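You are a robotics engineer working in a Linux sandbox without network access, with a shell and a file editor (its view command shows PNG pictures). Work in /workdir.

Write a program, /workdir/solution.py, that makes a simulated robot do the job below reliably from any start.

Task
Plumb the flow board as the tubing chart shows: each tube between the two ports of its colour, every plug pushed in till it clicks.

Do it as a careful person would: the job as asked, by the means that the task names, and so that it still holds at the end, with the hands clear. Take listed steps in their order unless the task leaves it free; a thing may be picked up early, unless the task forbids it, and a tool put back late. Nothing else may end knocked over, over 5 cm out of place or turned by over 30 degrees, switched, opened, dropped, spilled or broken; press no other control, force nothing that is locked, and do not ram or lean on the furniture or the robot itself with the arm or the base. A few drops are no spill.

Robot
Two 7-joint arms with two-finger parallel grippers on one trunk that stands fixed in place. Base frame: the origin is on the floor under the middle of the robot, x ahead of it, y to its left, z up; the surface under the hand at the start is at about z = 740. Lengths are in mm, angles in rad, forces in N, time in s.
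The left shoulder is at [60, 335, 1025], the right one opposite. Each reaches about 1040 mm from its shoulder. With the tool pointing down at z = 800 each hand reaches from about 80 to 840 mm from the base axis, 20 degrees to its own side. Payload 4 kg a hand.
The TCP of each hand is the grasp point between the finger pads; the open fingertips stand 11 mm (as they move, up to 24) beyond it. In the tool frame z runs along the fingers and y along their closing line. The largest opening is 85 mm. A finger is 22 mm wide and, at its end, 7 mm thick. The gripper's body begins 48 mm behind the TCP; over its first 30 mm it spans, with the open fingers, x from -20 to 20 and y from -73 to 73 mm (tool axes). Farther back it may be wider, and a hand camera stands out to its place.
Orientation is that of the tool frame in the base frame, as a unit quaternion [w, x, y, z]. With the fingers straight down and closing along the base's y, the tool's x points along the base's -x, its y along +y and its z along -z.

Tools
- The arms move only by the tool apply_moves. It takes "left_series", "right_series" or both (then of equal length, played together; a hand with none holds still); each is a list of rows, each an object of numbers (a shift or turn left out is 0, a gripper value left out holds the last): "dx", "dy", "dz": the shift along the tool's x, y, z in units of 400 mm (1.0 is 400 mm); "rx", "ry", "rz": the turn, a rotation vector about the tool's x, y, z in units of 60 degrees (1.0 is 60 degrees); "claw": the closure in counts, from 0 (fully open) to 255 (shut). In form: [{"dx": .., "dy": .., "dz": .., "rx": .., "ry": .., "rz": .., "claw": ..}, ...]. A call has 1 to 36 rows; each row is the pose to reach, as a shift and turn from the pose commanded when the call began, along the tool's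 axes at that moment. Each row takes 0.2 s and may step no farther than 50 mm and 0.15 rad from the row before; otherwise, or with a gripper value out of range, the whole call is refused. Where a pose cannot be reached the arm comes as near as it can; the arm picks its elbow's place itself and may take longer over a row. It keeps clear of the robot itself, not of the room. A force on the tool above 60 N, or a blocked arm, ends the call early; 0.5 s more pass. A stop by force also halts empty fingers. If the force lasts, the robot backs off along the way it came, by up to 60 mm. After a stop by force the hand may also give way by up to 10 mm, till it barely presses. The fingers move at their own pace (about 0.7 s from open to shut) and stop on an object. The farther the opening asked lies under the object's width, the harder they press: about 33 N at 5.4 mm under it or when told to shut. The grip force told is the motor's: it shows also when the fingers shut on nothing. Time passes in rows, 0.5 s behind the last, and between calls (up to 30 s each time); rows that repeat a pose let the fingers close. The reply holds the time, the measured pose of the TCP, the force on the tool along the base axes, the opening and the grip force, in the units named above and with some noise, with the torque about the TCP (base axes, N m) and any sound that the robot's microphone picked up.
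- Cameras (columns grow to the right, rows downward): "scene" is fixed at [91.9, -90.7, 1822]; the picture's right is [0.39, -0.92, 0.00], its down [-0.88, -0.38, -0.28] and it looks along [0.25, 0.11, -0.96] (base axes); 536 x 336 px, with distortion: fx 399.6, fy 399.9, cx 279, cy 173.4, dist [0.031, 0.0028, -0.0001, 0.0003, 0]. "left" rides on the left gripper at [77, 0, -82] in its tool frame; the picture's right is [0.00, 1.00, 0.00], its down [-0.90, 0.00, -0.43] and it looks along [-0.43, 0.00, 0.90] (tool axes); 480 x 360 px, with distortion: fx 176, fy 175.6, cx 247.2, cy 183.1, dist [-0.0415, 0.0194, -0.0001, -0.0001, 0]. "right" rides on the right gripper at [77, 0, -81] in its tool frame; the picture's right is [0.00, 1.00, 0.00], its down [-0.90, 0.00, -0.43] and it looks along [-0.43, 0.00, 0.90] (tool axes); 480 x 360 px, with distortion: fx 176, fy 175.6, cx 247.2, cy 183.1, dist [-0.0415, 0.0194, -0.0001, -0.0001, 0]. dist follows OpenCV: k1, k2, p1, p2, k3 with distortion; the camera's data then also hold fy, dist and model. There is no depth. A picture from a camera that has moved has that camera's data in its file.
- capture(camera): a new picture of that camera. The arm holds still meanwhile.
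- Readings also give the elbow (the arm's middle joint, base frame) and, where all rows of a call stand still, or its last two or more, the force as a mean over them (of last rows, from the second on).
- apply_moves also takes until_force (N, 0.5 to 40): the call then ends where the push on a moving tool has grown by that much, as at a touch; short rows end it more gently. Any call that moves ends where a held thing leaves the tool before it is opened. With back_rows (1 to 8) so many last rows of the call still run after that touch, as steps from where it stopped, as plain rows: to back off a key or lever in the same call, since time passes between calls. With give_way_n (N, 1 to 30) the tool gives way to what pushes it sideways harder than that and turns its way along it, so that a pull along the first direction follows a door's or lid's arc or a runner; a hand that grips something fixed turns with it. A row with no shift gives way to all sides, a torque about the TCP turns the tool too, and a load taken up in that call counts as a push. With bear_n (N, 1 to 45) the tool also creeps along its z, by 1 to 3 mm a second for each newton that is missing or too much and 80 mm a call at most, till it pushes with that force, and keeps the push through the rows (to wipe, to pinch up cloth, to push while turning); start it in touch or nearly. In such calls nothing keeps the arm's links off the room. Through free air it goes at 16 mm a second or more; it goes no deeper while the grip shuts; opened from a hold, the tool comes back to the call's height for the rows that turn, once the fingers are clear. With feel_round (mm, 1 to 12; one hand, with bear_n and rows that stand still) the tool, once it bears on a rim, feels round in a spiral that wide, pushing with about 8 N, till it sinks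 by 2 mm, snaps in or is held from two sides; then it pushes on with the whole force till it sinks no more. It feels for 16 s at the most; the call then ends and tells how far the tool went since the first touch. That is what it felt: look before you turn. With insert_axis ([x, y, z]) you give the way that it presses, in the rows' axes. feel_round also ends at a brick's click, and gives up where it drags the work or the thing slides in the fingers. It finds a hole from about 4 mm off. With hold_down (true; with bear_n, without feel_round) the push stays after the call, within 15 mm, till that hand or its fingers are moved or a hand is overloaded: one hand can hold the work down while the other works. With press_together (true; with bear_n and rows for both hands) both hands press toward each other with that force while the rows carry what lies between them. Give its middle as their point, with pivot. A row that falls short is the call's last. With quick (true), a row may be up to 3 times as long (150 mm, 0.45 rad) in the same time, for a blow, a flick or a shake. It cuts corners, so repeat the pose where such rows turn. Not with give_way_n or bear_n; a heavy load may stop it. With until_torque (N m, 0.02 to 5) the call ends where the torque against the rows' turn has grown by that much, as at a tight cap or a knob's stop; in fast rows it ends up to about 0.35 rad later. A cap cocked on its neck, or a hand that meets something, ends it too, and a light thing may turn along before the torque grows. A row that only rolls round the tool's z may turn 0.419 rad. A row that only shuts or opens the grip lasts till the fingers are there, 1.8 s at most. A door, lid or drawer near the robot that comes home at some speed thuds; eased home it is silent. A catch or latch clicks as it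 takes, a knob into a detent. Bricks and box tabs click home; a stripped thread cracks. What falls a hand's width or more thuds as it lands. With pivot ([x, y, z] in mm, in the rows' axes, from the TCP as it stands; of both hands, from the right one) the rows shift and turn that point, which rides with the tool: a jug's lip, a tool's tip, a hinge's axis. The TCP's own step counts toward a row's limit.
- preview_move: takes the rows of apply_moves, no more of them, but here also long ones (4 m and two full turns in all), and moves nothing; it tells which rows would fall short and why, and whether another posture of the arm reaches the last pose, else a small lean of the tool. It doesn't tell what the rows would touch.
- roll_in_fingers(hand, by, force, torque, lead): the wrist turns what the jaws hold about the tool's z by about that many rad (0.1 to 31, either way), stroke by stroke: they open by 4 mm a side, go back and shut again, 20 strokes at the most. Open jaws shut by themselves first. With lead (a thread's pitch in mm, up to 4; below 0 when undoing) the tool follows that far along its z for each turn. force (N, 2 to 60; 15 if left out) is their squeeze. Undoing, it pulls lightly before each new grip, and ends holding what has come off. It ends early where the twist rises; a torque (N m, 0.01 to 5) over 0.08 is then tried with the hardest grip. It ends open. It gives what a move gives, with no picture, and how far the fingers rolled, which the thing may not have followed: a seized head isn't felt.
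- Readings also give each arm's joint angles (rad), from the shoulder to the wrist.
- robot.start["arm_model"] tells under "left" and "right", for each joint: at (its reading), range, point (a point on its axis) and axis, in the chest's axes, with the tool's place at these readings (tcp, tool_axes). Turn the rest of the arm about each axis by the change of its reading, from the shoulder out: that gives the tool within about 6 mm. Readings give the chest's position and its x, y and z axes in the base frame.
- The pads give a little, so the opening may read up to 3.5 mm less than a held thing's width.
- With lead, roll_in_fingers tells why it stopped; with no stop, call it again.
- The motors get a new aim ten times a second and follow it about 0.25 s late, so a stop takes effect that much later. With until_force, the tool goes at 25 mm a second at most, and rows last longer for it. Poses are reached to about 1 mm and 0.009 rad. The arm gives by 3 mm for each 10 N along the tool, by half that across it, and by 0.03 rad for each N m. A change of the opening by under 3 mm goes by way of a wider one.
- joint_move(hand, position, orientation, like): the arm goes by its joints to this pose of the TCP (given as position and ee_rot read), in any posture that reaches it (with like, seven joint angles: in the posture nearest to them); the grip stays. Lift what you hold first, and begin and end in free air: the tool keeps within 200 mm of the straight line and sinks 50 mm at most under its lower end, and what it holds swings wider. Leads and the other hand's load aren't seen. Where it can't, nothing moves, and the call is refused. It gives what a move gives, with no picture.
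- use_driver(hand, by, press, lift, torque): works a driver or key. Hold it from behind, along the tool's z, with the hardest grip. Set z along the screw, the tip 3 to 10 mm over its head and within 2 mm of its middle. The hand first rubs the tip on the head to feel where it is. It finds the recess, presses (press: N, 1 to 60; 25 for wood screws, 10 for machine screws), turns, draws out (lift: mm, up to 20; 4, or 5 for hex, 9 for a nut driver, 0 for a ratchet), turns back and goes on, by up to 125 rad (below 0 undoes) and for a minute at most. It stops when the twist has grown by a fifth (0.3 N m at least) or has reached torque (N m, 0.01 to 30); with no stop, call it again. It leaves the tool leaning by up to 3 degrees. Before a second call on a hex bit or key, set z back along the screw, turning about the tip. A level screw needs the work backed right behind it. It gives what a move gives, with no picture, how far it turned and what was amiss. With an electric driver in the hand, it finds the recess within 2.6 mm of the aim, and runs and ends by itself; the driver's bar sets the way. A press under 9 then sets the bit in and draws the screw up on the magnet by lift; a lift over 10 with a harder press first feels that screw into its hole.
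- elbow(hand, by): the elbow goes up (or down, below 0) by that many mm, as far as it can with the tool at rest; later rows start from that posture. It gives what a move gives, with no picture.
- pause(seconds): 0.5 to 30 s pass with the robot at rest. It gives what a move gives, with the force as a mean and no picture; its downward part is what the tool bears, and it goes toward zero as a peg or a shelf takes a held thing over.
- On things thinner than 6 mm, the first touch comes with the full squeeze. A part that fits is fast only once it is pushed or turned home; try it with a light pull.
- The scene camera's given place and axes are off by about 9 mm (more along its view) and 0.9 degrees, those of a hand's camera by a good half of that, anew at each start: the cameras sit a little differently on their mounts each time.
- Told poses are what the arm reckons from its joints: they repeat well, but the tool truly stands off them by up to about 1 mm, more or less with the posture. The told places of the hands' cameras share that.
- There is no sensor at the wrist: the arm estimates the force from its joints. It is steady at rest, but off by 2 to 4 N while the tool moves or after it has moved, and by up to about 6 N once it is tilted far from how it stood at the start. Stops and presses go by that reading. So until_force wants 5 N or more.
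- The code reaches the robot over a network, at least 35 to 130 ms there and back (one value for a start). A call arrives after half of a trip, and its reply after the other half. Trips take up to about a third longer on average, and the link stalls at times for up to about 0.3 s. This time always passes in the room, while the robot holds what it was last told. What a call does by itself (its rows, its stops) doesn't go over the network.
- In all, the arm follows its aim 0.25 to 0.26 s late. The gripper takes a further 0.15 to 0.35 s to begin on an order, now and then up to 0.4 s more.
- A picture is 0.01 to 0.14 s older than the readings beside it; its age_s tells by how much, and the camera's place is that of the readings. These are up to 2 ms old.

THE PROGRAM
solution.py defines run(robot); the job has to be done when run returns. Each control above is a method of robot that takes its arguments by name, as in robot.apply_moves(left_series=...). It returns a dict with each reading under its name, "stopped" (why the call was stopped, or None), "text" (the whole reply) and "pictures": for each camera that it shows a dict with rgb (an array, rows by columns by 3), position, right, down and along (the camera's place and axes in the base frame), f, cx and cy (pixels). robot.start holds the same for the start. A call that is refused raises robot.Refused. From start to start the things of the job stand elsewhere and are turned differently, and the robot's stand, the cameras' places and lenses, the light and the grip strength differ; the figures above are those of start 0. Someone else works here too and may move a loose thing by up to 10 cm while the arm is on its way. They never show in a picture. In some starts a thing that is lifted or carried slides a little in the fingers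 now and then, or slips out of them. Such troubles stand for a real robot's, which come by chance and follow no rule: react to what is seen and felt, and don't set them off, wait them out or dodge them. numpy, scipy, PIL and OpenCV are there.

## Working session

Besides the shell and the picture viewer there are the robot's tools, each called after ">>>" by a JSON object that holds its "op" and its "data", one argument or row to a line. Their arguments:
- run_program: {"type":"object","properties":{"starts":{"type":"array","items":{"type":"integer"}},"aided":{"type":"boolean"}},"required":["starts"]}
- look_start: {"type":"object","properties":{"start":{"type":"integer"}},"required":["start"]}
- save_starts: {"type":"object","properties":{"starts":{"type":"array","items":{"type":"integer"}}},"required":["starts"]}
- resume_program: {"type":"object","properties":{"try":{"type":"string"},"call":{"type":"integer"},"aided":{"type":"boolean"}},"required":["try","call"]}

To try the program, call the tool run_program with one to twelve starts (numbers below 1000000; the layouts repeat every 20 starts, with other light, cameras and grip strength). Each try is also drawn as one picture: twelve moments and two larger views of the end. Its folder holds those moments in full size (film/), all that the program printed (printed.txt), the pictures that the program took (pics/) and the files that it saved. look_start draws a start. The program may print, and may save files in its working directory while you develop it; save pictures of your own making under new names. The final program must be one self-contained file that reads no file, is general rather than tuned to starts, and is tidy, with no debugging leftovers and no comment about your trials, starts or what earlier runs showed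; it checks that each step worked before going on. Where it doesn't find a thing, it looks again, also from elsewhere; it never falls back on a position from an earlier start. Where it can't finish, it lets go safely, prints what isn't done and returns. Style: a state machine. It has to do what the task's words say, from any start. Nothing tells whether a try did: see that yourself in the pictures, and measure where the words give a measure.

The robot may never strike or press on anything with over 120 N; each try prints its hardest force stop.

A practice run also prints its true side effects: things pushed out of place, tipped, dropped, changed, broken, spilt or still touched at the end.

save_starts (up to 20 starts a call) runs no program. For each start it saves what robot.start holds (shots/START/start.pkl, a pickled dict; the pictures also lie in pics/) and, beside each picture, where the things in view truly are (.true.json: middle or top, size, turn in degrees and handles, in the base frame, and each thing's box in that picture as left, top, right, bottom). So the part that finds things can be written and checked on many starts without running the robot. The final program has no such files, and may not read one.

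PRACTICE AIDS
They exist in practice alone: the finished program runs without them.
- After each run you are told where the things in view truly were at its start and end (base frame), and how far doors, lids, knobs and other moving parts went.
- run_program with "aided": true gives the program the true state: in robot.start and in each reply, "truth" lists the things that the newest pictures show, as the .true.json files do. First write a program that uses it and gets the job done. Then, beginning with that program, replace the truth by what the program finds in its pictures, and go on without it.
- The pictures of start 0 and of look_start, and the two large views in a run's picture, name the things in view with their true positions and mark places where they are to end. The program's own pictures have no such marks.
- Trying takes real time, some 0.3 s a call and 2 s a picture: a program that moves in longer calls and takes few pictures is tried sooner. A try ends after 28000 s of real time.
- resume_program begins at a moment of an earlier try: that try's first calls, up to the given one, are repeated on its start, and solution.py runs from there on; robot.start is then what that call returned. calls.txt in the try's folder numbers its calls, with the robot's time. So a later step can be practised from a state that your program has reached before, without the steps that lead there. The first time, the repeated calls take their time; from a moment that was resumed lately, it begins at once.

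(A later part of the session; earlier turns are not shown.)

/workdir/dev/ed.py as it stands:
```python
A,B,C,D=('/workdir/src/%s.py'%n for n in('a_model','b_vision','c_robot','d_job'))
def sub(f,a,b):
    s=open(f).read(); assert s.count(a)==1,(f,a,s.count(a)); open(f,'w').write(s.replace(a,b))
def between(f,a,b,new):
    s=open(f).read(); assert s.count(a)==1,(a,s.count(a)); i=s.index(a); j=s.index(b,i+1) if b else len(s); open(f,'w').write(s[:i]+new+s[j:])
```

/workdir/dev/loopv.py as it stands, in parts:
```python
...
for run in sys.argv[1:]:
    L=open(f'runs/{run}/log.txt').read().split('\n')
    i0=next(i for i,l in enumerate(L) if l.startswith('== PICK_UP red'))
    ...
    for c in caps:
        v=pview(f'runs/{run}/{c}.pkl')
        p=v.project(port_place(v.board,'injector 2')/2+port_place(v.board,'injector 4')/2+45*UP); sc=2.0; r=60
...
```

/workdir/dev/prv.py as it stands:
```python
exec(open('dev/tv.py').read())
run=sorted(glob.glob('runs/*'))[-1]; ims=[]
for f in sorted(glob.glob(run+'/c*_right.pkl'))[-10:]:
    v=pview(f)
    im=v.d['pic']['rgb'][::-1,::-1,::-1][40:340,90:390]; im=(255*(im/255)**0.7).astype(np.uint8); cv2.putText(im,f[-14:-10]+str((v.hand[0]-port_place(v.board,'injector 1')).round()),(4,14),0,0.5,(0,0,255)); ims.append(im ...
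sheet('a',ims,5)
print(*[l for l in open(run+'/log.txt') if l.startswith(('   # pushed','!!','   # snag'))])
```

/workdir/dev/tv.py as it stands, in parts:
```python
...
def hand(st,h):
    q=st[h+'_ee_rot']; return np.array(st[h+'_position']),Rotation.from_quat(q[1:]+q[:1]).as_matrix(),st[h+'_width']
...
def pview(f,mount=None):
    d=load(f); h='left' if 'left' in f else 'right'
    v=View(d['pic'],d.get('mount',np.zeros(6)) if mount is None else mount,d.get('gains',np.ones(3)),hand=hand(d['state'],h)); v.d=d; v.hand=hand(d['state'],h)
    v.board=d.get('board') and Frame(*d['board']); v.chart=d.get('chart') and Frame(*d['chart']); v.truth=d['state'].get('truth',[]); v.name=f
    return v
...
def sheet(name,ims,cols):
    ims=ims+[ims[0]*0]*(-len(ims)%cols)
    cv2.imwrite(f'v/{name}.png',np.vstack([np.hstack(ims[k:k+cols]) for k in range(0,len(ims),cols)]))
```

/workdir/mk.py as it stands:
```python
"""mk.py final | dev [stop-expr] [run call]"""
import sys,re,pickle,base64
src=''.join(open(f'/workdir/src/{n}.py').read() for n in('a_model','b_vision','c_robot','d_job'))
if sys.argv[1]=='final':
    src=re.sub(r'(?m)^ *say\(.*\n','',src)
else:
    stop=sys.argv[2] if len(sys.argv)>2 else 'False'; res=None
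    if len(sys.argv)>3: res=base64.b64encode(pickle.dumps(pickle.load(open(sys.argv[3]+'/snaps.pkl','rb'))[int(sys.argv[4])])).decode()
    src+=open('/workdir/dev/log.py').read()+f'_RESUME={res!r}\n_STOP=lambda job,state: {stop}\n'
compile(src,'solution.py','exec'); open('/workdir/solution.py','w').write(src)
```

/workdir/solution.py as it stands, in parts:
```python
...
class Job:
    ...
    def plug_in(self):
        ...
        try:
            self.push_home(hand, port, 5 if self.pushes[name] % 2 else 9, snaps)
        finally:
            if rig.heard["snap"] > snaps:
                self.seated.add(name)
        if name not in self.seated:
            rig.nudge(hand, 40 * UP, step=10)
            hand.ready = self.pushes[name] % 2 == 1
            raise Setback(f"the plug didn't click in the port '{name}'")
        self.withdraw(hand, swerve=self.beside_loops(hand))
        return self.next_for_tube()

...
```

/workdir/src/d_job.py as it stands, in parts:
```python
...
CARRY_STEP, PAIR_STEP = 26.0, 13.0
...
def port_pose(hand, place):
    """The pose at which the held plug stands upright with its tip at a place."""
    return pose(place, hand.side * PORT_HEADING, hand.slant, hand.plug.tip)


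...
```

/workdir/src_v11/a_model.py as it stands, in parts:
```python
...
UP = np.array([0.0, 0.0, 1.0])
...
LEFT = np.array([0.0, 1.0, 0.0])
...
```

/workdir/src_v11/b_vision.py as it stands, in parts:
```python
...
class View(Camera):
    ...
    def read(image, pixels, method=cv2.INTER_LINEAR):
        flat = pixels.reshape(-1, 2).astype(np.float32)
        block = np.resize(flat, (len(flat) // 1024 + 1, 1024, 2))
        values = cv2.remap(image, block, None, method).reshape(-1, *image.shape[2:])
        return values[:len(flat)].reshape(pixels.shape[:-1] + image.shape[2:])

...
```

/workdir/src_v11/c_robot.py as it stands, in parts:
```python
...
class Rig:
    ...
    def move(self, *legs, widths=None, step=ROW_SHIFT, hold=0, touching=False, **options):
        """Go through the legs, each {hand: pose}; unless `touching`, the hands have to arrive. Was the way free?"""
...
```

>>> {"op": "resume_program", "data": {
  "try": "runs/059_start413",
  "call": 292
}}

```text
start 413: the program ran to its end; ended at 591 s after 34 calls; force stops 0; side effects: flow red tube a is still touched; picture: runs/060_start413/film.png
truly, at the start (base frame, mm): red tube middle [456.0, -226.0, 743.0]; red tube plug middle [359.0, -213.0, 747.0], turned 100.0 degrees; red tube plug middle [373.0, -277.0, 747.0], turned 100.0 degrees; yellow tube middle [531.0, -251.0, 743.0]; yellow tube plug middle [516.0, -94.0, 747.0], turned 2.0 degrees; yellow tube plug middle [545.0, -409.0, 747.0], turned -178.0 degrees; blue tube middle [387.0, -399.0, 743.0]; blue tube plug middle [294.0, -369.0, 747.0], turned 90.0 degrees; blue tube plug middle [296.0, -435.0, 747.0], turned 90.0 degrees; green tube middle [389.0, 347.0, 742.0]; green tube plug middle [302.0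, 389.0, 747.0], turned 80.0 degrees; green tube plug middle [292.0, 324.0, 747.0], turned 80.0 degrees; black tube middle [517.0, 313.0, 743.0]; black tube plug middle [420.0, 302.0, 747.0], turned 114.0 degrees; black tube plug middle [449.0, 243.0, 747.0], turned 114.0 degrees; flow board middle [381.0, -6.0, 762.0], turned -93.0 degrees
truly, at the end (base frame, mm): red tube middle [369.0, 149.0, 906.0]; red tube plug middle [352.0, 238.0, 881.0], turned 94.0 degrees; red tube plug middle [352.0, 73.0, 796.0], turned -70.0 degrees; yellow tube middle [378.0, 45.0, 821.0]; yellow tube plug middle [398.0, 69.0, 795.0], turned 75.0 degrees; yellow tube plug middle [396.0, 24.0, 795.0], turned -67.0 degrees; blue tube middle [421.0, 38.0, 811.0]; blue tube plug middle [350.0, 26.0, 795.0], turned 94.0 degrees; blue tube plug middle [440.0, -29.0, 795.0], turned -71.0 degrees; green tube middle [389.0, -154.0, 873.0]; green tube plug middle [362.0, -91.0, 795.0], turned 71.0 degrees; green tube plug middle [434.0, -154.0, 795.0], turned -86.0 degrees; black tube middle [288.0, -120.0, 836.0]; black tube plug middle [360.0, -136.0, 795.0], turned -53.0 degrees; black tube plug middle [311.0, -43.0, 795.0], turned 71.0 degrees; flow board middle [381.0, -6.0, 762.0], turned -93.0 degrees
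```

```bash
cd /workdir && python dev/prv.py
```

```text
   # pushed [-0.11  0.07 -8.91] 1
```

View /workdir/v/a.png

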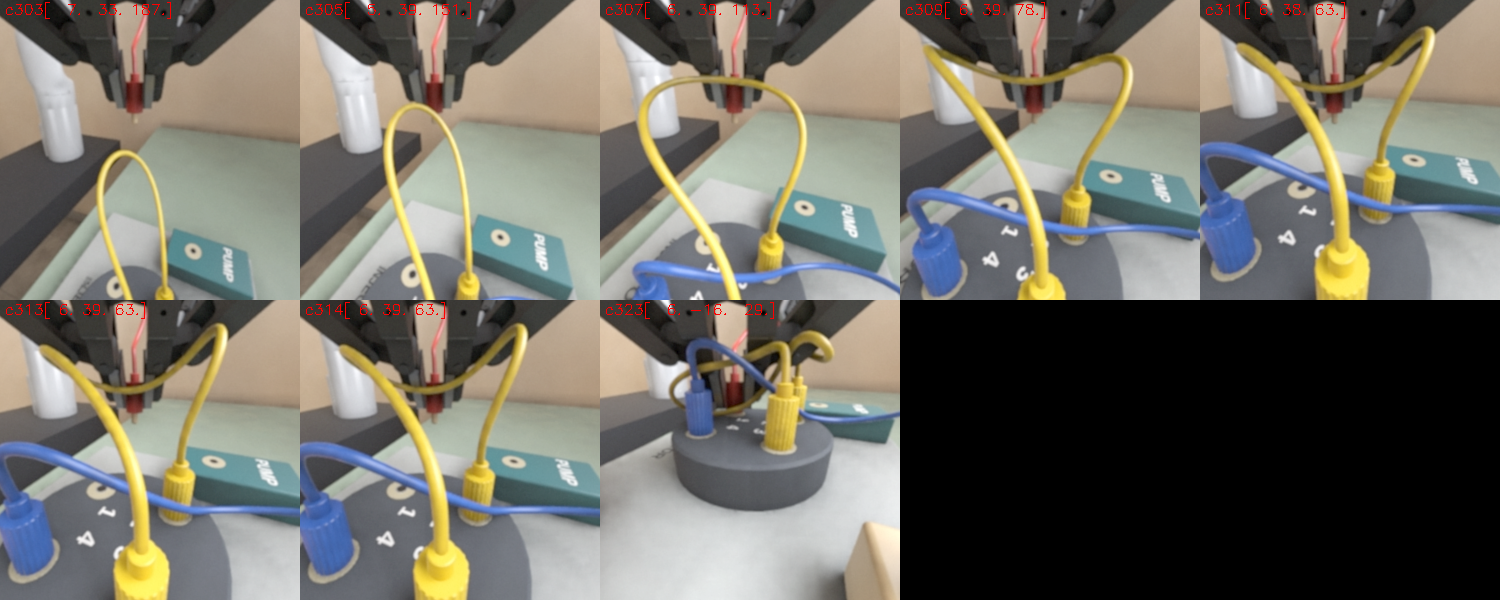

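```bash
cd /workdir && cat > /tmp/e.py <<'E'
exec(open('dev/ed.py').read())
between(D,"        # Come down on the inner side:","        rig.move(*legs, step=PAIR_STEP, hold=1)",'''        # Come down on the inner side: a loop over the port then goes under the sloping fingers, not under their tips.
        inner = sum(other.side * 60 * LEFT for other in followers)
        top = 150 if followers and np.linalg.norm(hand.tip - port) > 60 else 70
        legs = [{hand: port_pose(hand, port + aside + height * UP),
                 **{other: port_pose(other, port + (height + 50) * UP + other.side * 165 * LEFT)
                    for other in followers}}
                for aside, height in ((inner, top), (inner, 25), (0, 25))]
''')
E
python /tmp/e.py; python mk.py dev "False"; grep -B3 -A6 "# snag" runs/058_start400/log.txt runs/059_start415/log.txt | cut -c15-170; grep -n "^==" runs/058_start400/log.txt | tail -12 | tr '\n' ' '
```

```text
400/log.txt-189 t330.9 r412 moves | R [406.0, -22.3, 842.8] h-70 r0 l42 F[-1, 4, 2] w30.4 g0 q[0.2, 0.7, -0.0, 1.9, -1.0, 0.9, -0.7]  
400/log.txt-190 t340.1 r417 moves | R [435.7, -79.9, 971.1] h-70 r-0 l42 F[1, 5, 6] w30.4 g0 q[0.2, 0.5, 0.1, 1.7, -0.8, 1.2, -0.9] {'until_force': 6} ["sto
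400/log.txt-191 t340.1 r417 capture c191_right
400/log.txt:   # snag 6 3 [ 29.72 -58.26 129.17] 176.0
400/log.txt-192 t342.4 r419 moves | R [405.8, -21.7, 841.3] h-70 r-0 l42 F[2, 4, 4] w30.4 g0 q[0.2, 0.7, -0.0, 1.9, -1.0, 0.9, -0.7]  
400/log.txt-193 t357.7 r433 moves | R [397.5, -53.3, 977.3] h-70 r-0 l42 F[-1, 5, 4] w30.4 g0 q[0.2, 0.4, 0.0, 1.8, -0.8, 1.2, -1.0] {'until_force': 6} ["st
400/log.txt-194 t357.7 r434 capture c194_right
400/log.txt:   # snag 6 3 [ -8.48 -31.66 135.37] 176.0
400/log.txt-195 t359.9 r435 moves | R [406.4, -22.0, 841.3] h-70 r-0 l42 F[0, 3, 4] w30.4 g0 q[0.2, 0.7, -0.0, 1.9, -1.0, 0.9, -0.7]  
400/log.txt-196 t366.4 r439 moves | R [419.7, -100.2, 967.0] h-70 r-0 l42 F[0, 4, 2] w30.4 g0 q[0.1, 0.5, 0.1, 1.8, -0.8, 1.2, -0.9] {'until_force': 6} 
400/log.txt-== PLUG_IN blue after call 196
400/log.txt-197 t371.1 r445 moves | L [301.1, 80.1, 848.4] h70 r-0 l40 F[-2, 0, 0] w14.1 g41 q[0.3, 0.5, 0.2, 2.3, -1.1, 0.9, -0.4]  
400/log.txt-198 t371.1 r446 capture c198_left
400/log.txt-   # rings {'injector 1': array([0.08, 0.13, 0.  ]), 'injector 2': array([0.14, 0.14, 0.  ]), 'injector 3': array([0.1, 0.2, 0. ]), 'injector 4'

415/log.txt-208 t380.0 r508 moves | R [390.5, -5.6, 842.4] h-70 r0 l40 F[-2, 1, 1] w30.0 g0 q[0.3, 0.7, -0.1, 1.9, -1.0, 0.8, -0.7]  
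415/log.txt-209 t388.2 r514 moves | R [421.7, -37.2, 973.7] h-70 r-0 l40 F[0, 3, 1] w29.6 g0 q[0.3, 0.5, 0.0, 1.7, -0.8, 1.2, -1.1] {'until_force': 6} ["sto
415/log.txt-210 t388.2 r515 capture c210_right
415/log.txt:   # snag 6 3 [ 30.46 -32.19 130.  ] 176.0
415/log.txt-211 t390.4 r517 moves | R [391.7, -5.4, 843.4] h-70 r-0 l40 F[-2, 5, 1] w29.6 g0 q[0.3, 0.7, -0.1, 1.9, -1.0, 0.8, -0.8]  
415/log.txt-212 t406.9 r534 moves | R [390.2, -74.8, 979.7] h-70 r0 l40 F[-2, 3, 2] w29.6 g0 q[0.2, 0.4, 0.1, 1.9, -0.8, 1.2, -1.0] {'until_force': 6} 
415/log.txt-== PLUG_IN blue after call 212
415/log.txt-213 t411.6 r543 moves | L [294.0, 94.9, 849.0] h70 r0 l40 F[0, -2, 1] w13.6 g22 q[0.1, 0.5, -0.1, 2.3, -1.1, 0.8, -0.4]  
415/log.txt-214 t411.6 r544 capture c214_left
415/log.txt-   # rings {'injector 1': array([ 0.33, -0.19,  0.  ]), 'injector 2': array([ 0.45, -0.22,  0.  ]), 'injector 3': array([ 0.44, -0.26,  0.  ]), 
336:== PICK_UP yellow after call 209 365:== CATCH yellow after call 223 401:== PLUG_IN yellow after call 247 424:== PLUG_IN yellow after call 261 457:== CHOOSE_TUBE yellow after call 280 458:== PICK_UP red after call 280 484:== CATCH red after call 295 514:== PLUG_IN red after call 315 538:== PLUG_IN red after call 330 560:== CHOOSE_TUBE red after call 343 561:== CHECK red after call 343 568:== FINISH red after call 348 
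```

>>> {"op": "run_program", "data": {
  "starts": [429,430,431,432,433,434,435,436,437,442,423,424]
}}

```text
start 429: the program ran to its end; ended at 672 s after 366 calls; force stops 0; side effects: none; picture: runs/061_start429/film.png
truly, at the start (base frame, mm): red tube middle [476.0, -229.0, 743.0]; red tube plug middle [380.0, -243.0, 747.0], turned 117.0 degrees; red tube plug middle [411.0, -304.0, 747.0], turned -152.0 degrees; yellow tube middle [569.0, -289.0, 743.0]; yellow tube plug middle [525.0, -139.0, 747.0], turned 27.0 degrees; yellow tube plug middle [576.0, -445.0, 747.0], turned -5.0 degrees; blue tube middle [418.0, -319.0, 743.0]; blue tube plug middle [323.0, -344.0, 747.0], turned 122.0 degrees; blue tube plug middle [360.0, -399.0, 747.0], turned 122.0 degrees; green tube middle [493.0, 259.0, 744.0]; green tube plug middle [411.0, 311.0, 747.0], turned 76.0 degrees; green tube plug middle [396.0, 246.0, 747.0], turned 84.0 degrees; black tube middle [417.0, 246.0, 743.0]; black tube plug middle [333.0, 295.0, 747.0], turned 78.0 degrees; black tube plug middle [321.0, 230.0, 747.0], turned 78.0 degrees; flow board middle [371.0, 4.0, 762.0], turned -94.0 degrees
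truly, at the end (base frame, mm): red tube middle [378.0, 131.0, 880.0]; red tube plug middle [410.0, 142.0, 795.0], turned 92.0 degrees; red tube plug middle [343.0, 84.0, 796.0], turned -71.0 degrees; yellow tube middle [362.0, 18.0, 832.0]; yellow tube plug middle [386.0, 34.0, 795.0], turned -104.0 degrees; yellow tube plug middle [389.0, 80.0, 795.0], turned 104.0 degrees; blue tube middle [410.0, 40.0, 811.0]; blue tube plug middle [340.0, 37.0, 795.0], turned 89.0 degrees; blue tube plug middle [430.0, -19.0, 795.0], turned -71.0 degrees; green tube middle [416.0, -86.0, 809.0]; green tube plug middle [351.0, -80.0, 795.0], turned 22.0 degrees; green tube plug middle [422.0, -144.0, 795.0], turned -86.0 degrees; black tube middle [316.0, -100.0, 877.0]; black tube plug middle [301.0, -32.0, 795.0], turned 72.0 degrees; black tube plug middle [348.0, -125.0, 795.0], turned -95.0 degrees; flow board middle [371.0, 4.0, 762.0], turned -94.0 degrees
All tubes are plumbed as the chart shows.

start 430: the program ran to its end; ended at 631 s after 348 calls; force stops 0; side effects: none; picture: runs/061_start430/film.png
truly, at the start (base frame, mm): red tube middle [480.0, -329.0, 743.0]; red tube plug middle [415.0, -256.0, 747.0], turned 59.0 degrees; red tube plug middle [383.0, -314.0, 747.0], turned 59.0 degrees; yellow tube middle [592.0, -266.0, 743.0]; yellow tube plug middle [580.0, -108.0, 747.0], turned 1.0 degrees; yellow tube plug middle [604.0, -423.0, 747.0], turned -179.0 degrees; blue tube middle [579.0, -497.0, 743.0]; blue tube plug middle [517.0, -421.0, 747.0], turned 57.0 degrees; blue tube plug middle [483.0, -478.0, 747.0], turned 57.0 degrees; green tube middle [502.0, 318.0, 743.0]; green tube plug middle [429.0, 383.0, 747.0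], turned 66.0 degrees; green tube plug middle [404.0, 322.0, 747.0], turned 66.0 degrees; black tube middle [437.0, 220.0, 743.0]; black tube plug middle [350.0, 264.0, 747.0], turned 81.0 degrees; black tube plug middle [341.0, 199.0, 747.0], turned 81.0 degrees; flow board middle [443.0, -43.0, 762.0], turned -93.0 degrees
truly, at the end (base frame, mm): red tube middle [453.0, 79.0, 880.0]; red tube plug middle [481.0, 95.0, 795.0], turned 89.0 degrees; red tube plug middle [415.0, 36.0, 795.0], turned -69.0 degrees; yellow tube middle [421.0, -18.0, 823.0]; yellow tube plug middle [461.0, 33.0, 795.0], turned 84.0 degrees; yellow tube plug middle [458.0, -12.0, 795.0], turned -70.0 degrees; blue tube middle [481.0, -12.0, 802.0]; blue tube plug middle [412.0, -10.0, 795.0], turned 87.0 degrees; blue tube plug middle [502.0, -67.0, 795.0], turned -6.0 degrees; green tube middle [451.0, -189.0, 874.0]; green tube plug middle [423.0, -127.0, 795.0], turned 71.0 degrees; green tube plug middle [494.0, -191.0, 795.0], turned -91.0 degrees; black tube middle [350.0, -155.0, 841.0]; black tube plug middle [420.0, -172.0, 795.0], turned -49.0 degrees; black tube plug middle [372.0, -79.0, 795.0], turned 70.0 degrees; flow board middle [443.0, -43.0, 762.0], turned -93.0 degrees
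All tubes are plumbed as the chart shows.

start 431: the program ran to its end; ended at 640 s after 335 calls; force stops 0; side effects: none; picture: runs/061_start431/film.png
truly, at the start (base frame, mm): red tube middle [403.0, -228.0, 743.0]; red tube plug middle [307.0, -206.0, 747.0], turned 95.0 degrees; red tube plug middle [315.0, -272.0, 747.0], turned 95.0 degrees; yellow tube middle [512.0, -303.0, 743.0]; yellow tube plug middle [511.0, -145.0, 747.0], turned -3.0 degrees; yellow tube plug middle [506.0, -460.0, 747.0], turned -8.0 degrees; blue tube middle [432.0, -382.0, 743.0]; blue tube plug middle [336.0, -359.0, 747.0], turned 95.0 degrees; blue tube plug middle [345.0, -425.0, 747.0], turned 93.0 degrees; green tube middle [456.0, 338.0, 743.0]; green tube plug middle [373.0, 389.0, 747.0], turned 76.0 degrees; green tube plug middle [360.0, 324.0, 747.0], turned 76.0 degrees; black tube middle [379.0, 225.0, 743.0]; black tube plug middle [291.0, 266.0, 747.0], turned 83.0 degrees; black tube plug middle [285.0, 201.0, 747.0], turned 83.0 degrees; tubing chart middle [694.0, 8.0, 873.0], turned -93.0 degrees
truly, at the end (base frame, mm): red tube middle [360.0, 125.0, 880.0]; red tube plug middle [391.0, 137.0, 795.0], turned 93.0 degrees; red tube plug middle [330.0, 72.0, 796.0], turned -70.0 degrees; yellow tube middle [353.0, 22.0, 828.0]; yellow tube plug middle [376.0, 73.0, 795.0], turned 55.0 degrees; yellow tube plug middle [378.0, 27.0, 796.0], turned -49.0 degrees; blue tube middle [403.0, 32.0, 808.0]; blue tube plug middle [332.0, 26.0, 795.0], turned 94.0 degrees; blue tube plug middle [426.0, -23.0, 796.0], turned -71.0 degrees; green tube middle [382.0, -152.0, 870.0]; green tube plug middle [353.0, -89.0, 795.0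], turned 71.0 degrees; green tube plug middle [429.0, -148.0, 795.0], turned -97.0 degrees; black tube middle [316.0, -115.0, 876.0]; black tube plug middle [298.0, -46.0, 795.0], turned 70.0 degrees; black tube plug middle [354.0, -135.0, 795.0], turned -98.0 degrees; flow board middle [365.0, -4.0, 762.0], turned -88.0 degrees
All tubes are plumbed as the chart shows.

start 432: the program ran to its end; ended at 838 s after 470 calls; force stops 0; side effects: none; picture: runs/061_start432/film.png
truly, at the start (base frame, mm): red tube middle [535.0, -188.0, 743.0]; red tube plug middle [437.0, -179.0, 747.0], turned 103.0 degrees; red tube plug middle [454.0, -243.0, 747.0], turned 103.0 degrees; yellow tube middle [579.0, -250.0, 743.0]; yellow tube plug middle [627.0, -100.0, 747.0], turned -21.0 degrees; yellow tube plug middle [532.0, -401.0, 747.0], turned 156.0 degrees; blue tube middle [637.0, -306.0, 745.0]; blue tube plug middle [550.0, -267.0, 747.0], turned 84.0 degrees; blue tube plug middle [541.0, -321.0, 748.0], turned 169.0 degrees; green tube middle [640.0, 383.0, 743.0]; green tube plug middle [572.0, 453.0, 747.0], turned 62.0 degrees; green tube plug middle [543.0, 394.0, 747.0], turned 62.0 degrees; black tube middle [520.0, 263.0, 743.0]; black tube plug middle [448.0, 330.0, 747.0], turned 64.0 degrees; black tube plug middle [422.0, 269.0, 747.0], turned 65.0 degrees; flow board middle [479.0, 36.0, 762.0], turned -87.0 degrees
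truly, at the end (base frame, mm): red tube middle [471.0, 165.0, 880.0]; red tube plug middle [502.0, 178.0, 795.0], turned 94.0 degrees; red tube plug middle [442.0, 112.0, 795.0], turned -70.0 degrees; yellow tube middle [464.0, 62.0, 825.0]; yellow tube plug middle [488.0, 114.0, 796.0], turned 71.0 degrees; yellow tube plug middle [491.0, 68.0, 796.0], turned -69.0 degrees; blue tube middle [464.0, 28.0, 799.0]; blue tube plug middle [540.0, 19.0, 796.0], turned -153.0 degrees; blue tube plug middle [445.0, 65.0, 795.0], turned 60.0 degrees; green tube middle [536.0, -46.0, 813.0]; green tube plug middle [469.0, -49.0, 795.0], turned 33.0 degrees; green tube plug middle [547.0, -106.0, 795.0], turned -90.0 degrees; black tube middle [484.0, -28.0, 815.0]; black tube plug middle [413.0, -7.0, 795.0], turned 92.0 degrees; black tube plug middle [471.0, -94.0, 795.0], turned -96.0 degrees; flow board middle [479.0, 36.0, 762.0], turned -87.0 degrees
plug_in (black): the plug didn't click in the port 'waste'
plug_in (black): the plug didn't click in the port 'waste'
catch (yellow): the hanging plug isn't to be seen
All tubes are plumbed as the chart shows.

start 433: the program ran to its end; ended at 620 s after 347 calls; force stops 0; side effects: none; picture: runs/061_start433/film.png
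truly, at the start (base frame, mm): red tube middle [456.0, -226.0, 743.0]; red tube plug middle [360.0, -213.0, 747.0], turned 100.0 degrees; red tube plug middle [373.0, -277.0, 747.0], turned 100.0 degrees; yellow tube middle [531.0, -251.0, 743.0]; yellow tube plug middle [516.0, -94.0, 747.0], turned 2.0 degrees; yellow tube plug middle [545.0, -408.0, 747.0], turned -178.0 degrees; blue tube middle [387.0, -399.0, 743.0]; blue tube plug middle [294.0, -369.0, 747.0], turned 90.0 degrees; blue tube plug middle [296.0, -435.0, 747.0], turned 90.0 degrees; green tube middle [388.0, 348.0, 742.0]; green tube plug middle [302.0, 390.0, 747.0], turned 80.0 degrees; green tube plug middle [292.0, 324.0, 747.0], turned 80.0 degrees; black tube middle [517.0, 313.0, 743.0]; black tube plug middle [420.0, 302.0, 747.0], turned 114.0 degrees; black tube plug middle [449.0, 243.0, 747.0], turned 114.0 degrees; flow board middle [381.0, -6.0, 762.0], turned -93.0 degrees
truly, at the end (base frame, mm): red tube middle [384.0, 123.0, 879.0]; red tube plug middle [418.0, 132.0, 795.0], turned 95.0 degrees; red tube plug middle [352.0, 73.0, 795.0], turned -71.0 degrees; yellow tube middle [372.0, 16.0, 845.0]; yellow tube plug middle [399.0, 69.0, 797.0], turned 62.0 degrees; yellow tube plug middle [396.0, 24.0, 795.0], turned -46.0 degrees; blue tube middle [410.0, 33.0, 805.0]; blue tube plug middle [350.0, 26.0, 795.0], turned 102.0 degrees; blue tube plug middle [440.0, -29.0, 795.0], turned -72.0 degrees; green tube middle [388.0, -154.0, 872.0]; green tube plug middle [362.0, -90.0, 795.0], turned 72.0 degrees; green tube plug middle [434.0, -154.0, 795.0], turned -91.0 degrees; black tube middle [289.0, -118.0, 840.0]; black tube plug middle [360.0, -135.0, 795.0],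 turned -54.0 degrees; black tube plug middle [311.0, -43.0, 796.0], turned 70.0 degrees; flow board middle [381.0, -6.0, 762.0], turned -93.0 degrees
plug_in (yellow): the plug didn't click in the port 'injector 3'
All tubes are plumbed as the chart shows.

start 434: the program ran to its end; ended at 659 s after 353 calls; force stops 0; side effects: none; picture: runs/061_start434/film.png
truly, at the start (base frame, mm): red tube middle [329.0, -314.0, 742.0]; red tube plug middle [243.0, -271.0, 747.0], turned 83.0 degrees; red tube plug middle [235.0, -336.0, 747.0], turned 83.0 degrees; yellow tube middle [498.0, -268.0, 743.0]; yellow tube plug middle [491.0, -110.0, 747.0], turned -3.0 degrees; yellow tube plug middle [504.0, -426.0, 747.0], turned -89.0 degrees; blue tube middle [491.0, -329.0, 744.0]; blue tube plug middle [397.0, -304.0, 747.0], turned -92.0 degrees; blue tube plug middle [402.0, -370.0, 747.0], turned -72.0 degrees; green tube middle [425.0, 362.0, 743.0]; green tube plug middle [328.0, 365.0, 747.0], turned 106.0 degrees; green tube plug middle [348.0, 302.0, 747.0], turned 106.0 degrees; black tube middle [400.0, 224.0, 743.0]; black tube plug middle [306.0, 249.0, 747.0], turned 93.0 degrees; black tube plug middle [311.0, 183.0, 747.0], turned 93.0 degrees; tubing chart middle [646.0, -66.0, 873.0], turned -92.0 degrees
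truly, at the end (base frame, mm): red tube middle [364.0, 69.0, 878.0]; red tube plug middle [394.0, 77.0, 795.0], turned 93.0 degrees; red tube plug middle [329.0, 15.0, 795.0], turned -71.0 degrees; yellow tube middle [393.0, -40.0, 853.0]; yellow tube plug middle [375.0, 15.0, 795.0], turned -20.0 degrees; yellow tube plug middle [374.0, -32.0, 795.0], turned 30.0 degrees; blue tube middle [398.0, -26.0, 811.0]; blue tube plug middle [328.0, -31.0, 795.0], turned 84.0 degrees; blue tube plug middle [420.0, -83.0, 796.0], turned -70.0 degrees; green tube middle [375.0, -207.0, 875.0]; green tube plug middle [343.0, -147.0, 796.0], turned 72.0 degrees; green tube plug middle [417.0, -209.0, 795.0], turned -87.0 degrees; black tube middle [312.0, -167.0, 878.0]; black tube plug middle [291.0, -101.0, 795.0], turned 72.0 degrees; black tube plug middle [342.0, -192.0, 795.0], turned -90.0 degrees; flow board middle [360.0, -62.0, 762.0], turned -91.0 degrees
All tubes are plumbed as the chart shows.

start 435: the program ran to its end; ended at 630 s after 347 calls; force stops 0; side effects: none; picture: runs/061_start435/film.png
truly, at the start (base frame, mm): red tube middle [397.0, -241.0, 743.0]; red tube plug middle [317.0, -185.0, 747.0], turned 73.0 degrees; red tube plug middle [300.0, -248.0, 747.0], turned 73.0 degrees; yellow tube middle [477.0, -225.0, 743.0]; yellow tube plug middle [469.0, -67.0, 747.0], turned 0.0 degrees; yellow tube plug middle [486.0, -382.0, 747.0], turned 180.0 degrees; blue tube middle [339.0, -398.0, 743.0]; blue tube plug middle [271.0, -328.0, 747.0], turned 62.0 degrees; blue tube plug middle [242.0, -387.0, 747.0], turned 62.0 degrees; green tube middle [421.0, 352.0, 743.0]; green tube plug middle [361.0, 428.0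, 747.0], turned 56.0 degrees; green tube plug middle [326.0, 373.0, 747.0], turned 56.0 degrees; black tube middle [342.0, 295.0, 743.0]; black tube plug middle [253.0, 335.0, 747.0], turned 83.0 degrees; black tube plug middle [247.0, 270.0, 747.0], turned 83.0 degrees; flow board middle [321.0, 51.0, 762.0], turned -93.0 degrees
truly, at the end (base frame, mm): red tube middle [329.0, 177.0, 881.0]; red tube plug middle [359.0, 190.0, 795.0], turned 90.0 degrees; red tube plug middle [292.0, 131.0, 796.0], turned -71.0 degrees; yellow tube middle [320.0, 60.0, 834.0]; yellow tube plug middle [338.0, 128.0, 795.0], turned 60.0 degrees; yellow tube plug middle [336.0, 82.0, 795.0], turned -71.0 degrees; blue tube middle [299.0, 19.0, 838.0]; blue tube plug middle [380.0, 28.0, 796.0], turned -70.0 degrees; blue tube plug middle [290.0, 84.0, 795.0], turned 48.0 degrees; green tube middle [331.0, -94.0, 874.0]; green tube plug middle [301.0, -32.0, 795.0], turned 71.0 degrees; green tube plug middle [373.0, -97.0, 795.0], turned -88.0 degrees; black tube middle [265.0, -54.0, 877.0]; black tube plug middle [251.0, 15.0, 795.0], turned 70.0 degrees; black tube plug middle [299.0, -78.0, 795.0], turned -100.0 degrees; flow board middle [321.0, 51.0, 762.0], turned -93.0 degrees
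All tubes are plumbed as the chart shows.

start 436: the program ran to its end; ended at 859 s after 460 calls; force stops 0; side effects: none; picture: runs/061_start436/film.png
truly, at the start (base frame, mm): red tube middle [517.0, -343.0, 743.0]; red tube plug middle [420.0, -350.0, 747.0], turned 111.0 degrees; red tube plug middle [446.0, -410.0, 747.0], turned 111.0 degrees; yellow tube middle [620.0, -378.0, 743.0]; yellow tube plug middle [593.0, -223.0, 747.0], turned 7.0 degrees; yellow tube plug middle [648.0, -534.0, 747.0], turned -173.0 degrees; blue tube middle [481.0, -487.0, 743.0]; blue tube plug middle [383.0, -482.0, 747.0], turned 105.0 degrees; blue tube plug middle [402.0, -546.0, 747.0], turned 105.0 degrees; green tube middle [508.0, 294.0, 743.0]; green tube plug middle [411.0, 284.0, 747.0], turned 113.0 degrees; green tube plug middle [439.0, 224.0, 747.0], turned 113.0 degrees; black tube middle [444.0, 95.0, 743.0]; black tube plug middle [387.0, 174.0, 747.0], turned 52.0 degrees; black tube plug middle [350.0, 120.0, 747.0], turned 57.0 degrees; tubing chart middle [728.0, -96.0, 873.0], turned -94.0 degrees
truly, at the end (base frame, mm): red tube middle [495.0, -19.0, 812.0]; red tube plug middle [491.0, 28.0, 795.0], turned 90.0 degrees; red tube plug middle [426.0, -31.0, 795.0], turned -25.0 degrees; yellow tube middle [438.0, -85.0, 842.0]; yellow tube plug middle [472.0, -34.0, 795.0], turned 74.0 degrees; yellow tube plug middle [469.0, -80.0, 796.0], turned -69.0 degrees; blue tube middle [494.0, -71.0, 803.0]; blue tube plug middle [423.0, -78.0, 795.0], turned 94.0 degrees; blue tube plug middle [514.0, -133.0, 795.0], turned -71.0 degrees; green tube middle [435.0, -266.0, 818.0]; green tube plug middle [509.0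, -258.0, 795.0], turned -56.0 degrees; green tube plug middle [436.0, -194.0, 795.0], turned 71.0 degrees; black tube middle [460.0, -188.0, 841.0]; black tube plug middle [386.0, -147.0, 795.0], turned 71.0 degrees; black tube plug middle [435.0, -240.0, 796.0], turned -118.0 degrees; flow board middle [455.0, -110.0, 762.0], turned -93.0 degrees
plug_in (black): the plug didn't click in the port 'waste'
plug_in (black): the plug didn't click in the port 'waste'
plug_in (yellow): the plug didn't click in the port 'injector 3'
All tubes are plumbed as the chart shows.

start 437: the program ran to its end; ended at 681 s after 368 calls; force stops 0; side effects: none; picture: runs/061_start437/film.png
truly, at the start (base frame, mm): red tube middle [496.0, -171.0, 744.0]; red tube plug middle [398.0, -163.0, 747.0], turned 105.0 degrees; red tube plug middle [415.0, -227.0, 747.0], turned 105.0 degrees; yellow tube middle [517.0, -213.0, 743.0]; yellow tube plug middle [521.0, -55.0, 747.0], turned 81.0 degrees; yellow tube plug middle [513.0, -371.0, 747.0], turned 176.0 degrees; blue tube middle [398.0, -337.0, 743.0]; blue tube plug middle [301.0, -329.0, 747.0], turned 103.0 degrees; blue tube plug middle [318.0, -392.0, 747.0], turned 103.0 degrees; green tube middle [472.0, 435.0, 743.0]; green tube plug middle [375.0, 450.0, 747.0], turned 99.0 degrees; green tube plug middle [388.0, 385.0, 747.0], turned 99.0 degrees; black tube middle [529.0, 323.0, 743.0]; black tube plug middle [433.0, 343.0, 747.0], turned 96.0 degrees; black tube plug middle [442.0, 278.0, 747.0], turned 96.0 degrees; flow board middle [391.0, 50.0, 762.0], turned -88.0 degrees
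truly, at the end (base frame, mm): red tube middle [400.0, 130.0, 873.0]; red tube plug middle [415.0, 191.0, 795.0], turned -153.0 degrees; red tube plug middle [354.0, 126.0, 795.0], turned 127.0 degrees; yellow tube middle [374.0, 84.0, 834.0]; yellow tube plug middle [400.0, 127.0, 795.0], turned 100.0 degrees; yellow tube plug middle [403.0, 81.0, 795.0], turned -96.0 degrees; blue tube middle [375.0, 13.0, 818.0]; blue tube plug middle [452.0, 32.0, 795.0], turned -71.0 degrees; blue tube plug middle [356.0, 79.0, 795.0], turned 48.0 degrees; green tube middle [415.0, -94.0, 874.0]; green tube plug middle [379.0, -36.0, 795.0], turned 71.0 degrees; green tube plug middle [457.0, -93.0, 795.0], turned -85.0 degrees; black tube middle [363.0, -48.0, 879.0]; black tube plug middle [324.0, 7.0, 795.0], turned 71.0 degrees; black tube plug middle [381.0, -81.0, 795.0], turned -115.0 degrees; tubing chart middle [709.0, -76.0, 873.0], turned -79.0 degrees
All tubes are plumbed as the chart shows.

start 442: the program ran to its end; ended at 633 s after 330 calls; force stops 0; side effects: none; picture: runs/061_start442/film.png
truly, at the start (base frame, mm): red tube middle [559.0, -309.0, 744.0]; red tube plug middle [463.0, -290.0, 747.0], turned 98.0 degrees; red tube plug middle [473.0, -355.0, 747.0], turned 103.0 degrees; yellow tube middle [576.0, -371.0, 743.0]; yellow tube plug middle [573.0, -213.0, 747.0], turned 89.0 degrees; yellow tube plug middle [579.0, -529.0, 747.0], turned 178.0 degrees; blue tube middle [479.0, -414.0, 743.0]; blue tube plug middle [392.0, -371.0, 747.0], turned 81.0 degrees; blue tube plug middle [384.0, -436.0, 747.0], turned 81.0 degrees; green tube middle [555.0, 361.0, 743.0]; green tube plug middle [458.0, 367.0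, 747.0], turned 104.0 degrees; green tube plug middle [476.0, 304.0, 747.0], turned 104.0 degrees; black tube middle [524.0, 244.0, 743.0]; black tube plug middle [427.0, 255.0, 747.0], turned 101.0 degrees; black tube plug middle [442.0, 191.0, 747.0], turned 101.0 degrees; flow board middle [439.0, -67.0, 762.0], turned -94.0 degrees
truly, at the end (base frame, mm): red tube middle [485.0, 31.0, 812.0]; red tube plug middle [411.0, 13.0, 795.0], turned 111.0 degrees; red tube plug middle [478.0, 71.0, 796.0], turned -136.0 degrees; yellow tube middle [419.0, -42.0, 814.0]; yellow tube plug middle [455.0, 10.0, 797.0], turned 72.0 degrees; yellow tube plug middle [454.0, -37.0, 795.0], turned -69.0 degrees; blue tube middle [473.0, -28.0, 807.0]; blue tube plug middle [408.0, -34.0, 795.0], turned 91.0 degrees; blue tube plug middle [498.0, -90.0, 795.0], turned -71.0 degrees; green tube middle [446.0, -213.0, 873.0]; green tube plug middle [419.0, -150.0, 795.0], turned 72.0 degrees; green tube plug middle [490.0, -215.0, 795.0], turned -91.0 degrees; black tube middle [385.0, -171.0, 877.0]; black tube plug middle [369.0, -102.0, 795.0], turned 70.0 degrees; black tube plug middle [416.0, -196.0, 795.0], turned -92.0 degrees; tubing chart middle [726.0, -170.0, 873.0], turned -93.0 degrees
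All tubes are plumbed as the chart shows.

start 423: the program ran to its end; ended at 586 s after 319 calls; force stops 0; side effects: none; picture: runs/061_start423/film.png
truly, at the start (base frame, mm): red tube middle [410.0, -332.0, 743.0]; red tube plug middle [312.0, -330.0, 747.0], turned 107.0 degrees; red tube plug middle [333.0, -392.0, 747.0], turned 106.0 degrees; yellow tube middle [472.0, -330.0, 743.0]; yellow tube plug middle [486.0, -173.0, 747.0], turned -8.0 degrees; yellow tube plug middle [456.0, -488.0, 747.0], turned -4.0 degrees; blue tube middle [452.0, -465.0, 746.0]; blue tube plug middle [400.0, -421.0, 747.0], turned 89.0 degrees; blue tube plug middle [401.0, -487.0, 747.0], turned 88.0 degrees; green tube middle [447.0, 288.0, 743.0]; green tube plug middle [364.0, 340.0, 747.0], turned 76.0 degrees; green tube plug middle [350.0, 275.0, 747.0], turned 76.0 degrees; black tube middle [443.0, 189.0, 743.0]; black tube plug middle [346.0, 198.0, 747.0], turned 102.0 degrees; black tube plug middle [362.0, 134.0, 747.0], turned 103.0 degrees; flow board middle [335.0, -108.0, 762.0], turned -95.0 degrees
truly, at the end (base frame, mm): red tube middle [345.0, 16.0, 881.0]; red tube plug middle [376.0, 30.0, 795.0], turned 91.0 degrees; red tube plug middle [308.0, -28.0, 796.0], turned -70.0 degrees; yellow tube middle [320.0, -76.0, 824.0]; yellow tube plug middle [354.0, -32.0, 795.0], turned 51.0 degrees; yellow tube plug middle [350.0, -78.0, 795.0], turned -48.0 degrees; blue tube middle [377.0, -84.0, 820.0]; blue tube plug middle [304.0, -75.0, 795.0], turned 29.0 degrees; blue tube plug middle [393.0, -132.0, 795.0], turned -71.0 degrees; green tube middle [315.0, -261.0, 858.0]; green tube plug middle [383.0, -257.0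, 795.0], turned -52.0 degrees; green tube plug middle [313.0, -191.0, 795.0], turned 71.0 degrees; black tube middle [261.0, -221.0, 866.0]; black tube plug middle [263.0, -142.0, 796.0], turned 71.0 degrees; black tube plug middle [309.0, -236.0, 795.0], turned -93.0 degrees; flow board middle [335.0, -108.0, 762.0], turned -95.0 degrees
All tubes are plumbed as the chart shows.

start 424: the program ran to its end; ended at 628 s after 342 calls; force stops 0; side effects: none; picture: runs/061_start424/film.png
truly, at the start (base frame, mm): red tube middle [494.0, -227.0, 744.0]; red tube plug middle [396.0, -233.0, 747.0], turned 110.0 degrees; red tube plug middle [423.0, -293.0, 747.0], turned -172.0 degrees; yellow tube middle [542.0, -231.0, 743.0]; yellow tube plug middle [554.0, -74.0, 747.0], turned -4.0 degrees; yellow tube plug middle [525.0, -388.0, 747.0], turned 168.0 degrees; blue tube middle [393.0, -307.0, 743.0]; blue tube plug middle [296.0, -318.0, 747.0], turned 114.0 degrees; blue tube plug middle [325.0, -378.0, 747.0], turned 114.0 degrees; green tube middle [447.0, 356.0, 743.0]; green tube plug middle [365.0, 408.0, 747.0], turned 76.0 degrees; green tube plug middle [350.0, 344.0, 747.0], turned 76.0 degrees; black tube middle [477.0, 209.0, 743.0]; black tube plug middle [399.0, 269.0, 747.0], turned 70.0 degrees; black tube plug middle [379.0, 206.0, 747.0], turned 75.0 degrees; flow board middle [388.0, -8.0, 762.0], turned -84.0 degrees
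truly, at the end (base frame, mm): red tube middle [379.0, 114.0, 881.0]; red tube plug middle [403.0, 134.0, 795.0], turned 87.0 degrees; red tube plug middle [347.0, 65.0, 795.0], turned -70.0 degrees; yellow tube middle [368.0, 26.0, 833.0]; yellow tube plug middle [393.0, 69.0, 795.0], turned 72.0 degrees; yellow tube plug middle [398.0, 23.0, 797.0], turned -74.0 degrees; blue tube middle [423.0, 29.0, 806.0]; blue tube plug middle [352.0, 19.0, 795.0], turned 88.0 degrees; blue tube plug middle [450.0, -22.0, 795.0], turned -71.0 degrees; green tube middle [390.0, -165.0, 823.0]; green tube plug middle [462.0, -146.0, 795.0], turned -47.0 degrees; green tube plug middle [382.0, -94.0, 795.0], turned 70.0 degrees; black tube middle [391.0, -74.0, 809.0]; black tube plug middle [324.0, -55.0, 795.0], turned 61.0 degrees; black tube plug middle [386.0, -139.0, 795.0], turned -100.0 degrees; flow board middle [388.0, -8.0, 762.0], turned -84.0 degrees
All tubes are plumbed as the chart shows.
```

```bash
cd /workdir; python mk.py final; cp solution.py final_v12.py; rm -rf src_v12; cp -r src src_v12; for r in 059_start416 061_start436 061_start432; do echo "--- $r"; awk '/== PICK_UP black/{f=1} /== UNPLUG/{f=0} f' runs/$r/log.txt | grep "^==\|# pushed\|# felt\|# above\|# held\|# fit\|# propped" | sed 's/Plug(middle=array//; s/axis=array//; s/score=np.float64//; s/  */ /g' | cut -c1-120 | head -17; done; cat > dev/nc.py <<'E'
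exec(open('dev/tv.py').read())
ims=[]
for a in sys.argv[1:]:
    run,name=a.split(':'); name=name.replace('_',' ')
    L=open(f'runs/{run}/log.txt').read().split('\n')
    i0=next(i for i,l in enumerate(L) if l.startswith('!!') and f"'{name}'" in l)
    caps=[l.split()[-1] for l in L[:i0] if 'capture' in l][-2:]+[l.split()[-1] for l in L[i0:] if 'capture' in l][:2]
    for c in caps:
        v=pview(f'runs/{run}/{c}.pkl')
        im=v.d['pic']['rgb'][::-1,::-1,::-1][80:230,130:350]; im=cv2.resize(im,None,fx=1.6,fy=1.6,interpolation=cv2.INTER_CUBIC); im=(255*(im/255)**0.6).astype(np.uint8); cv2.putText(im,run[9:]+c,(4,14),0,0.5,(0,0,255)); ims.append(im)
sheet('a',ims,4)
E
python dev/nc.py 059_start416:waste 061_start436:waste 061_start432:waste 061_start433:injector_3 061_start436:injector_3
```

```text
--- 059_start416
== PICK_UP black after call 35
 # fit ([387.15, 174.85, 747.88]), ([-0.83, 0.55, 0. ]), (0.729066202526166)) (1, -48) 0
 # propped ([387.16, 174.84, 747.94]), ([-0.83, 0.56, 0.02]), (0.7376995760913341))
 # held ([-1.59, 0. , 24.92]), ([0.67, 0. , 0.74]), score=0.0) True
== CATCH black after call 49
 # held ([ 4.26, 0. , 19.6 ]), ([ 0.65, -0. , 0.76]), score=0.0) True
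== PLUG_IN black after call 63
 # above [ 0.09 -0.22 3.2 ]
 # pushed [ -0.23 -0.1 -10.07] 1
== PLUG_IN black after call 77
 # above [0.33 0.55 3.54]
 # pushed [-0.11 -1.64 -5.26] 0
 # felt [ 2.86 6.47 -5.34]
 # pushed [ 2.41 0.24 -12.27] 0
== RECOVER black after call 97
== PLUG_IN black after call 101
 # above [-0.03 -0.23 2.9 ]
--- 061_start436
== PICK_UP black after call 35
 # fit ([388.34, 173.61, 747.03]), ([-0.83, 0.55, 0. ]), (0.7826856150188358)) (1, -48) 0
 # propped ([388.08, 173.47, 746.02]), ([-0.83, 0.56, 0.02]), (0.7766509916076497))
 # held ([-1.46, -0. , 24.81]), ([ 0.67, -0. , 0.74]), score=0.0) True
== CATCH black after call 49
 # held ([ 2.99, 0. , 20.51]), ([0.63, 0. , 0.78]), score=0.0) True
== PLUG_IN black after call 65
 # above [-0.04 -0.12 3.52]
 # pushed [ -1.19 0.68 -10.21] 1
== PLUG_IN black after call 79
 # above [0.41 0.3 3.36]
 # pushed [ 0.5 -3.25 -4.58] 0
 # felt [ 2.24 8.87 -8.98]
 # pushed [ 1.18 8.45 -9.22] 0
== RECOVER black after call 97
== PLUG_IN black after call 101
 # above [-0.28 -0.46 2.89]
--- 061_start432
== PICK_UP black after call 35
 # fit ([449.08, 330.53, 747.21]), ([-0.93, 0.37, 0. ]), (0.6547815016334387)) (1, -48) 0
 # propped ([449.08, 330.41, 746.32]), ([-0.93, 0.37, 0.07]), (0.6250570505762908))
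 # held ([-2.19, 0. , 24.31]), ([ 0.67, -0. , 0.75]), score=0.0) True
== CATCH black after call 49
 # held ([ 3.74, -0. , 20.16]), ([0.65, 0. , 0.76]), score=0.0) True
== PLUG_IN black after call 63
 # above [0.27 0.09 2.99]
 # pushed [ 1.06 -0.26 -9.48] 1
== PLUG_IN black after call 77
 # above [0.41 0.06 3.01]
 # pushed [ 0.43 -0.91 0.4 ] 0
 # felt [-2.23 -6.52 -4.8 ]
 # pushed [-3.6 -9.19 -6.18] 0
== RECOVER black after call 93
== PLUG_IN black after call 97
 # above [ 0.13 -0.02 3.33]
```

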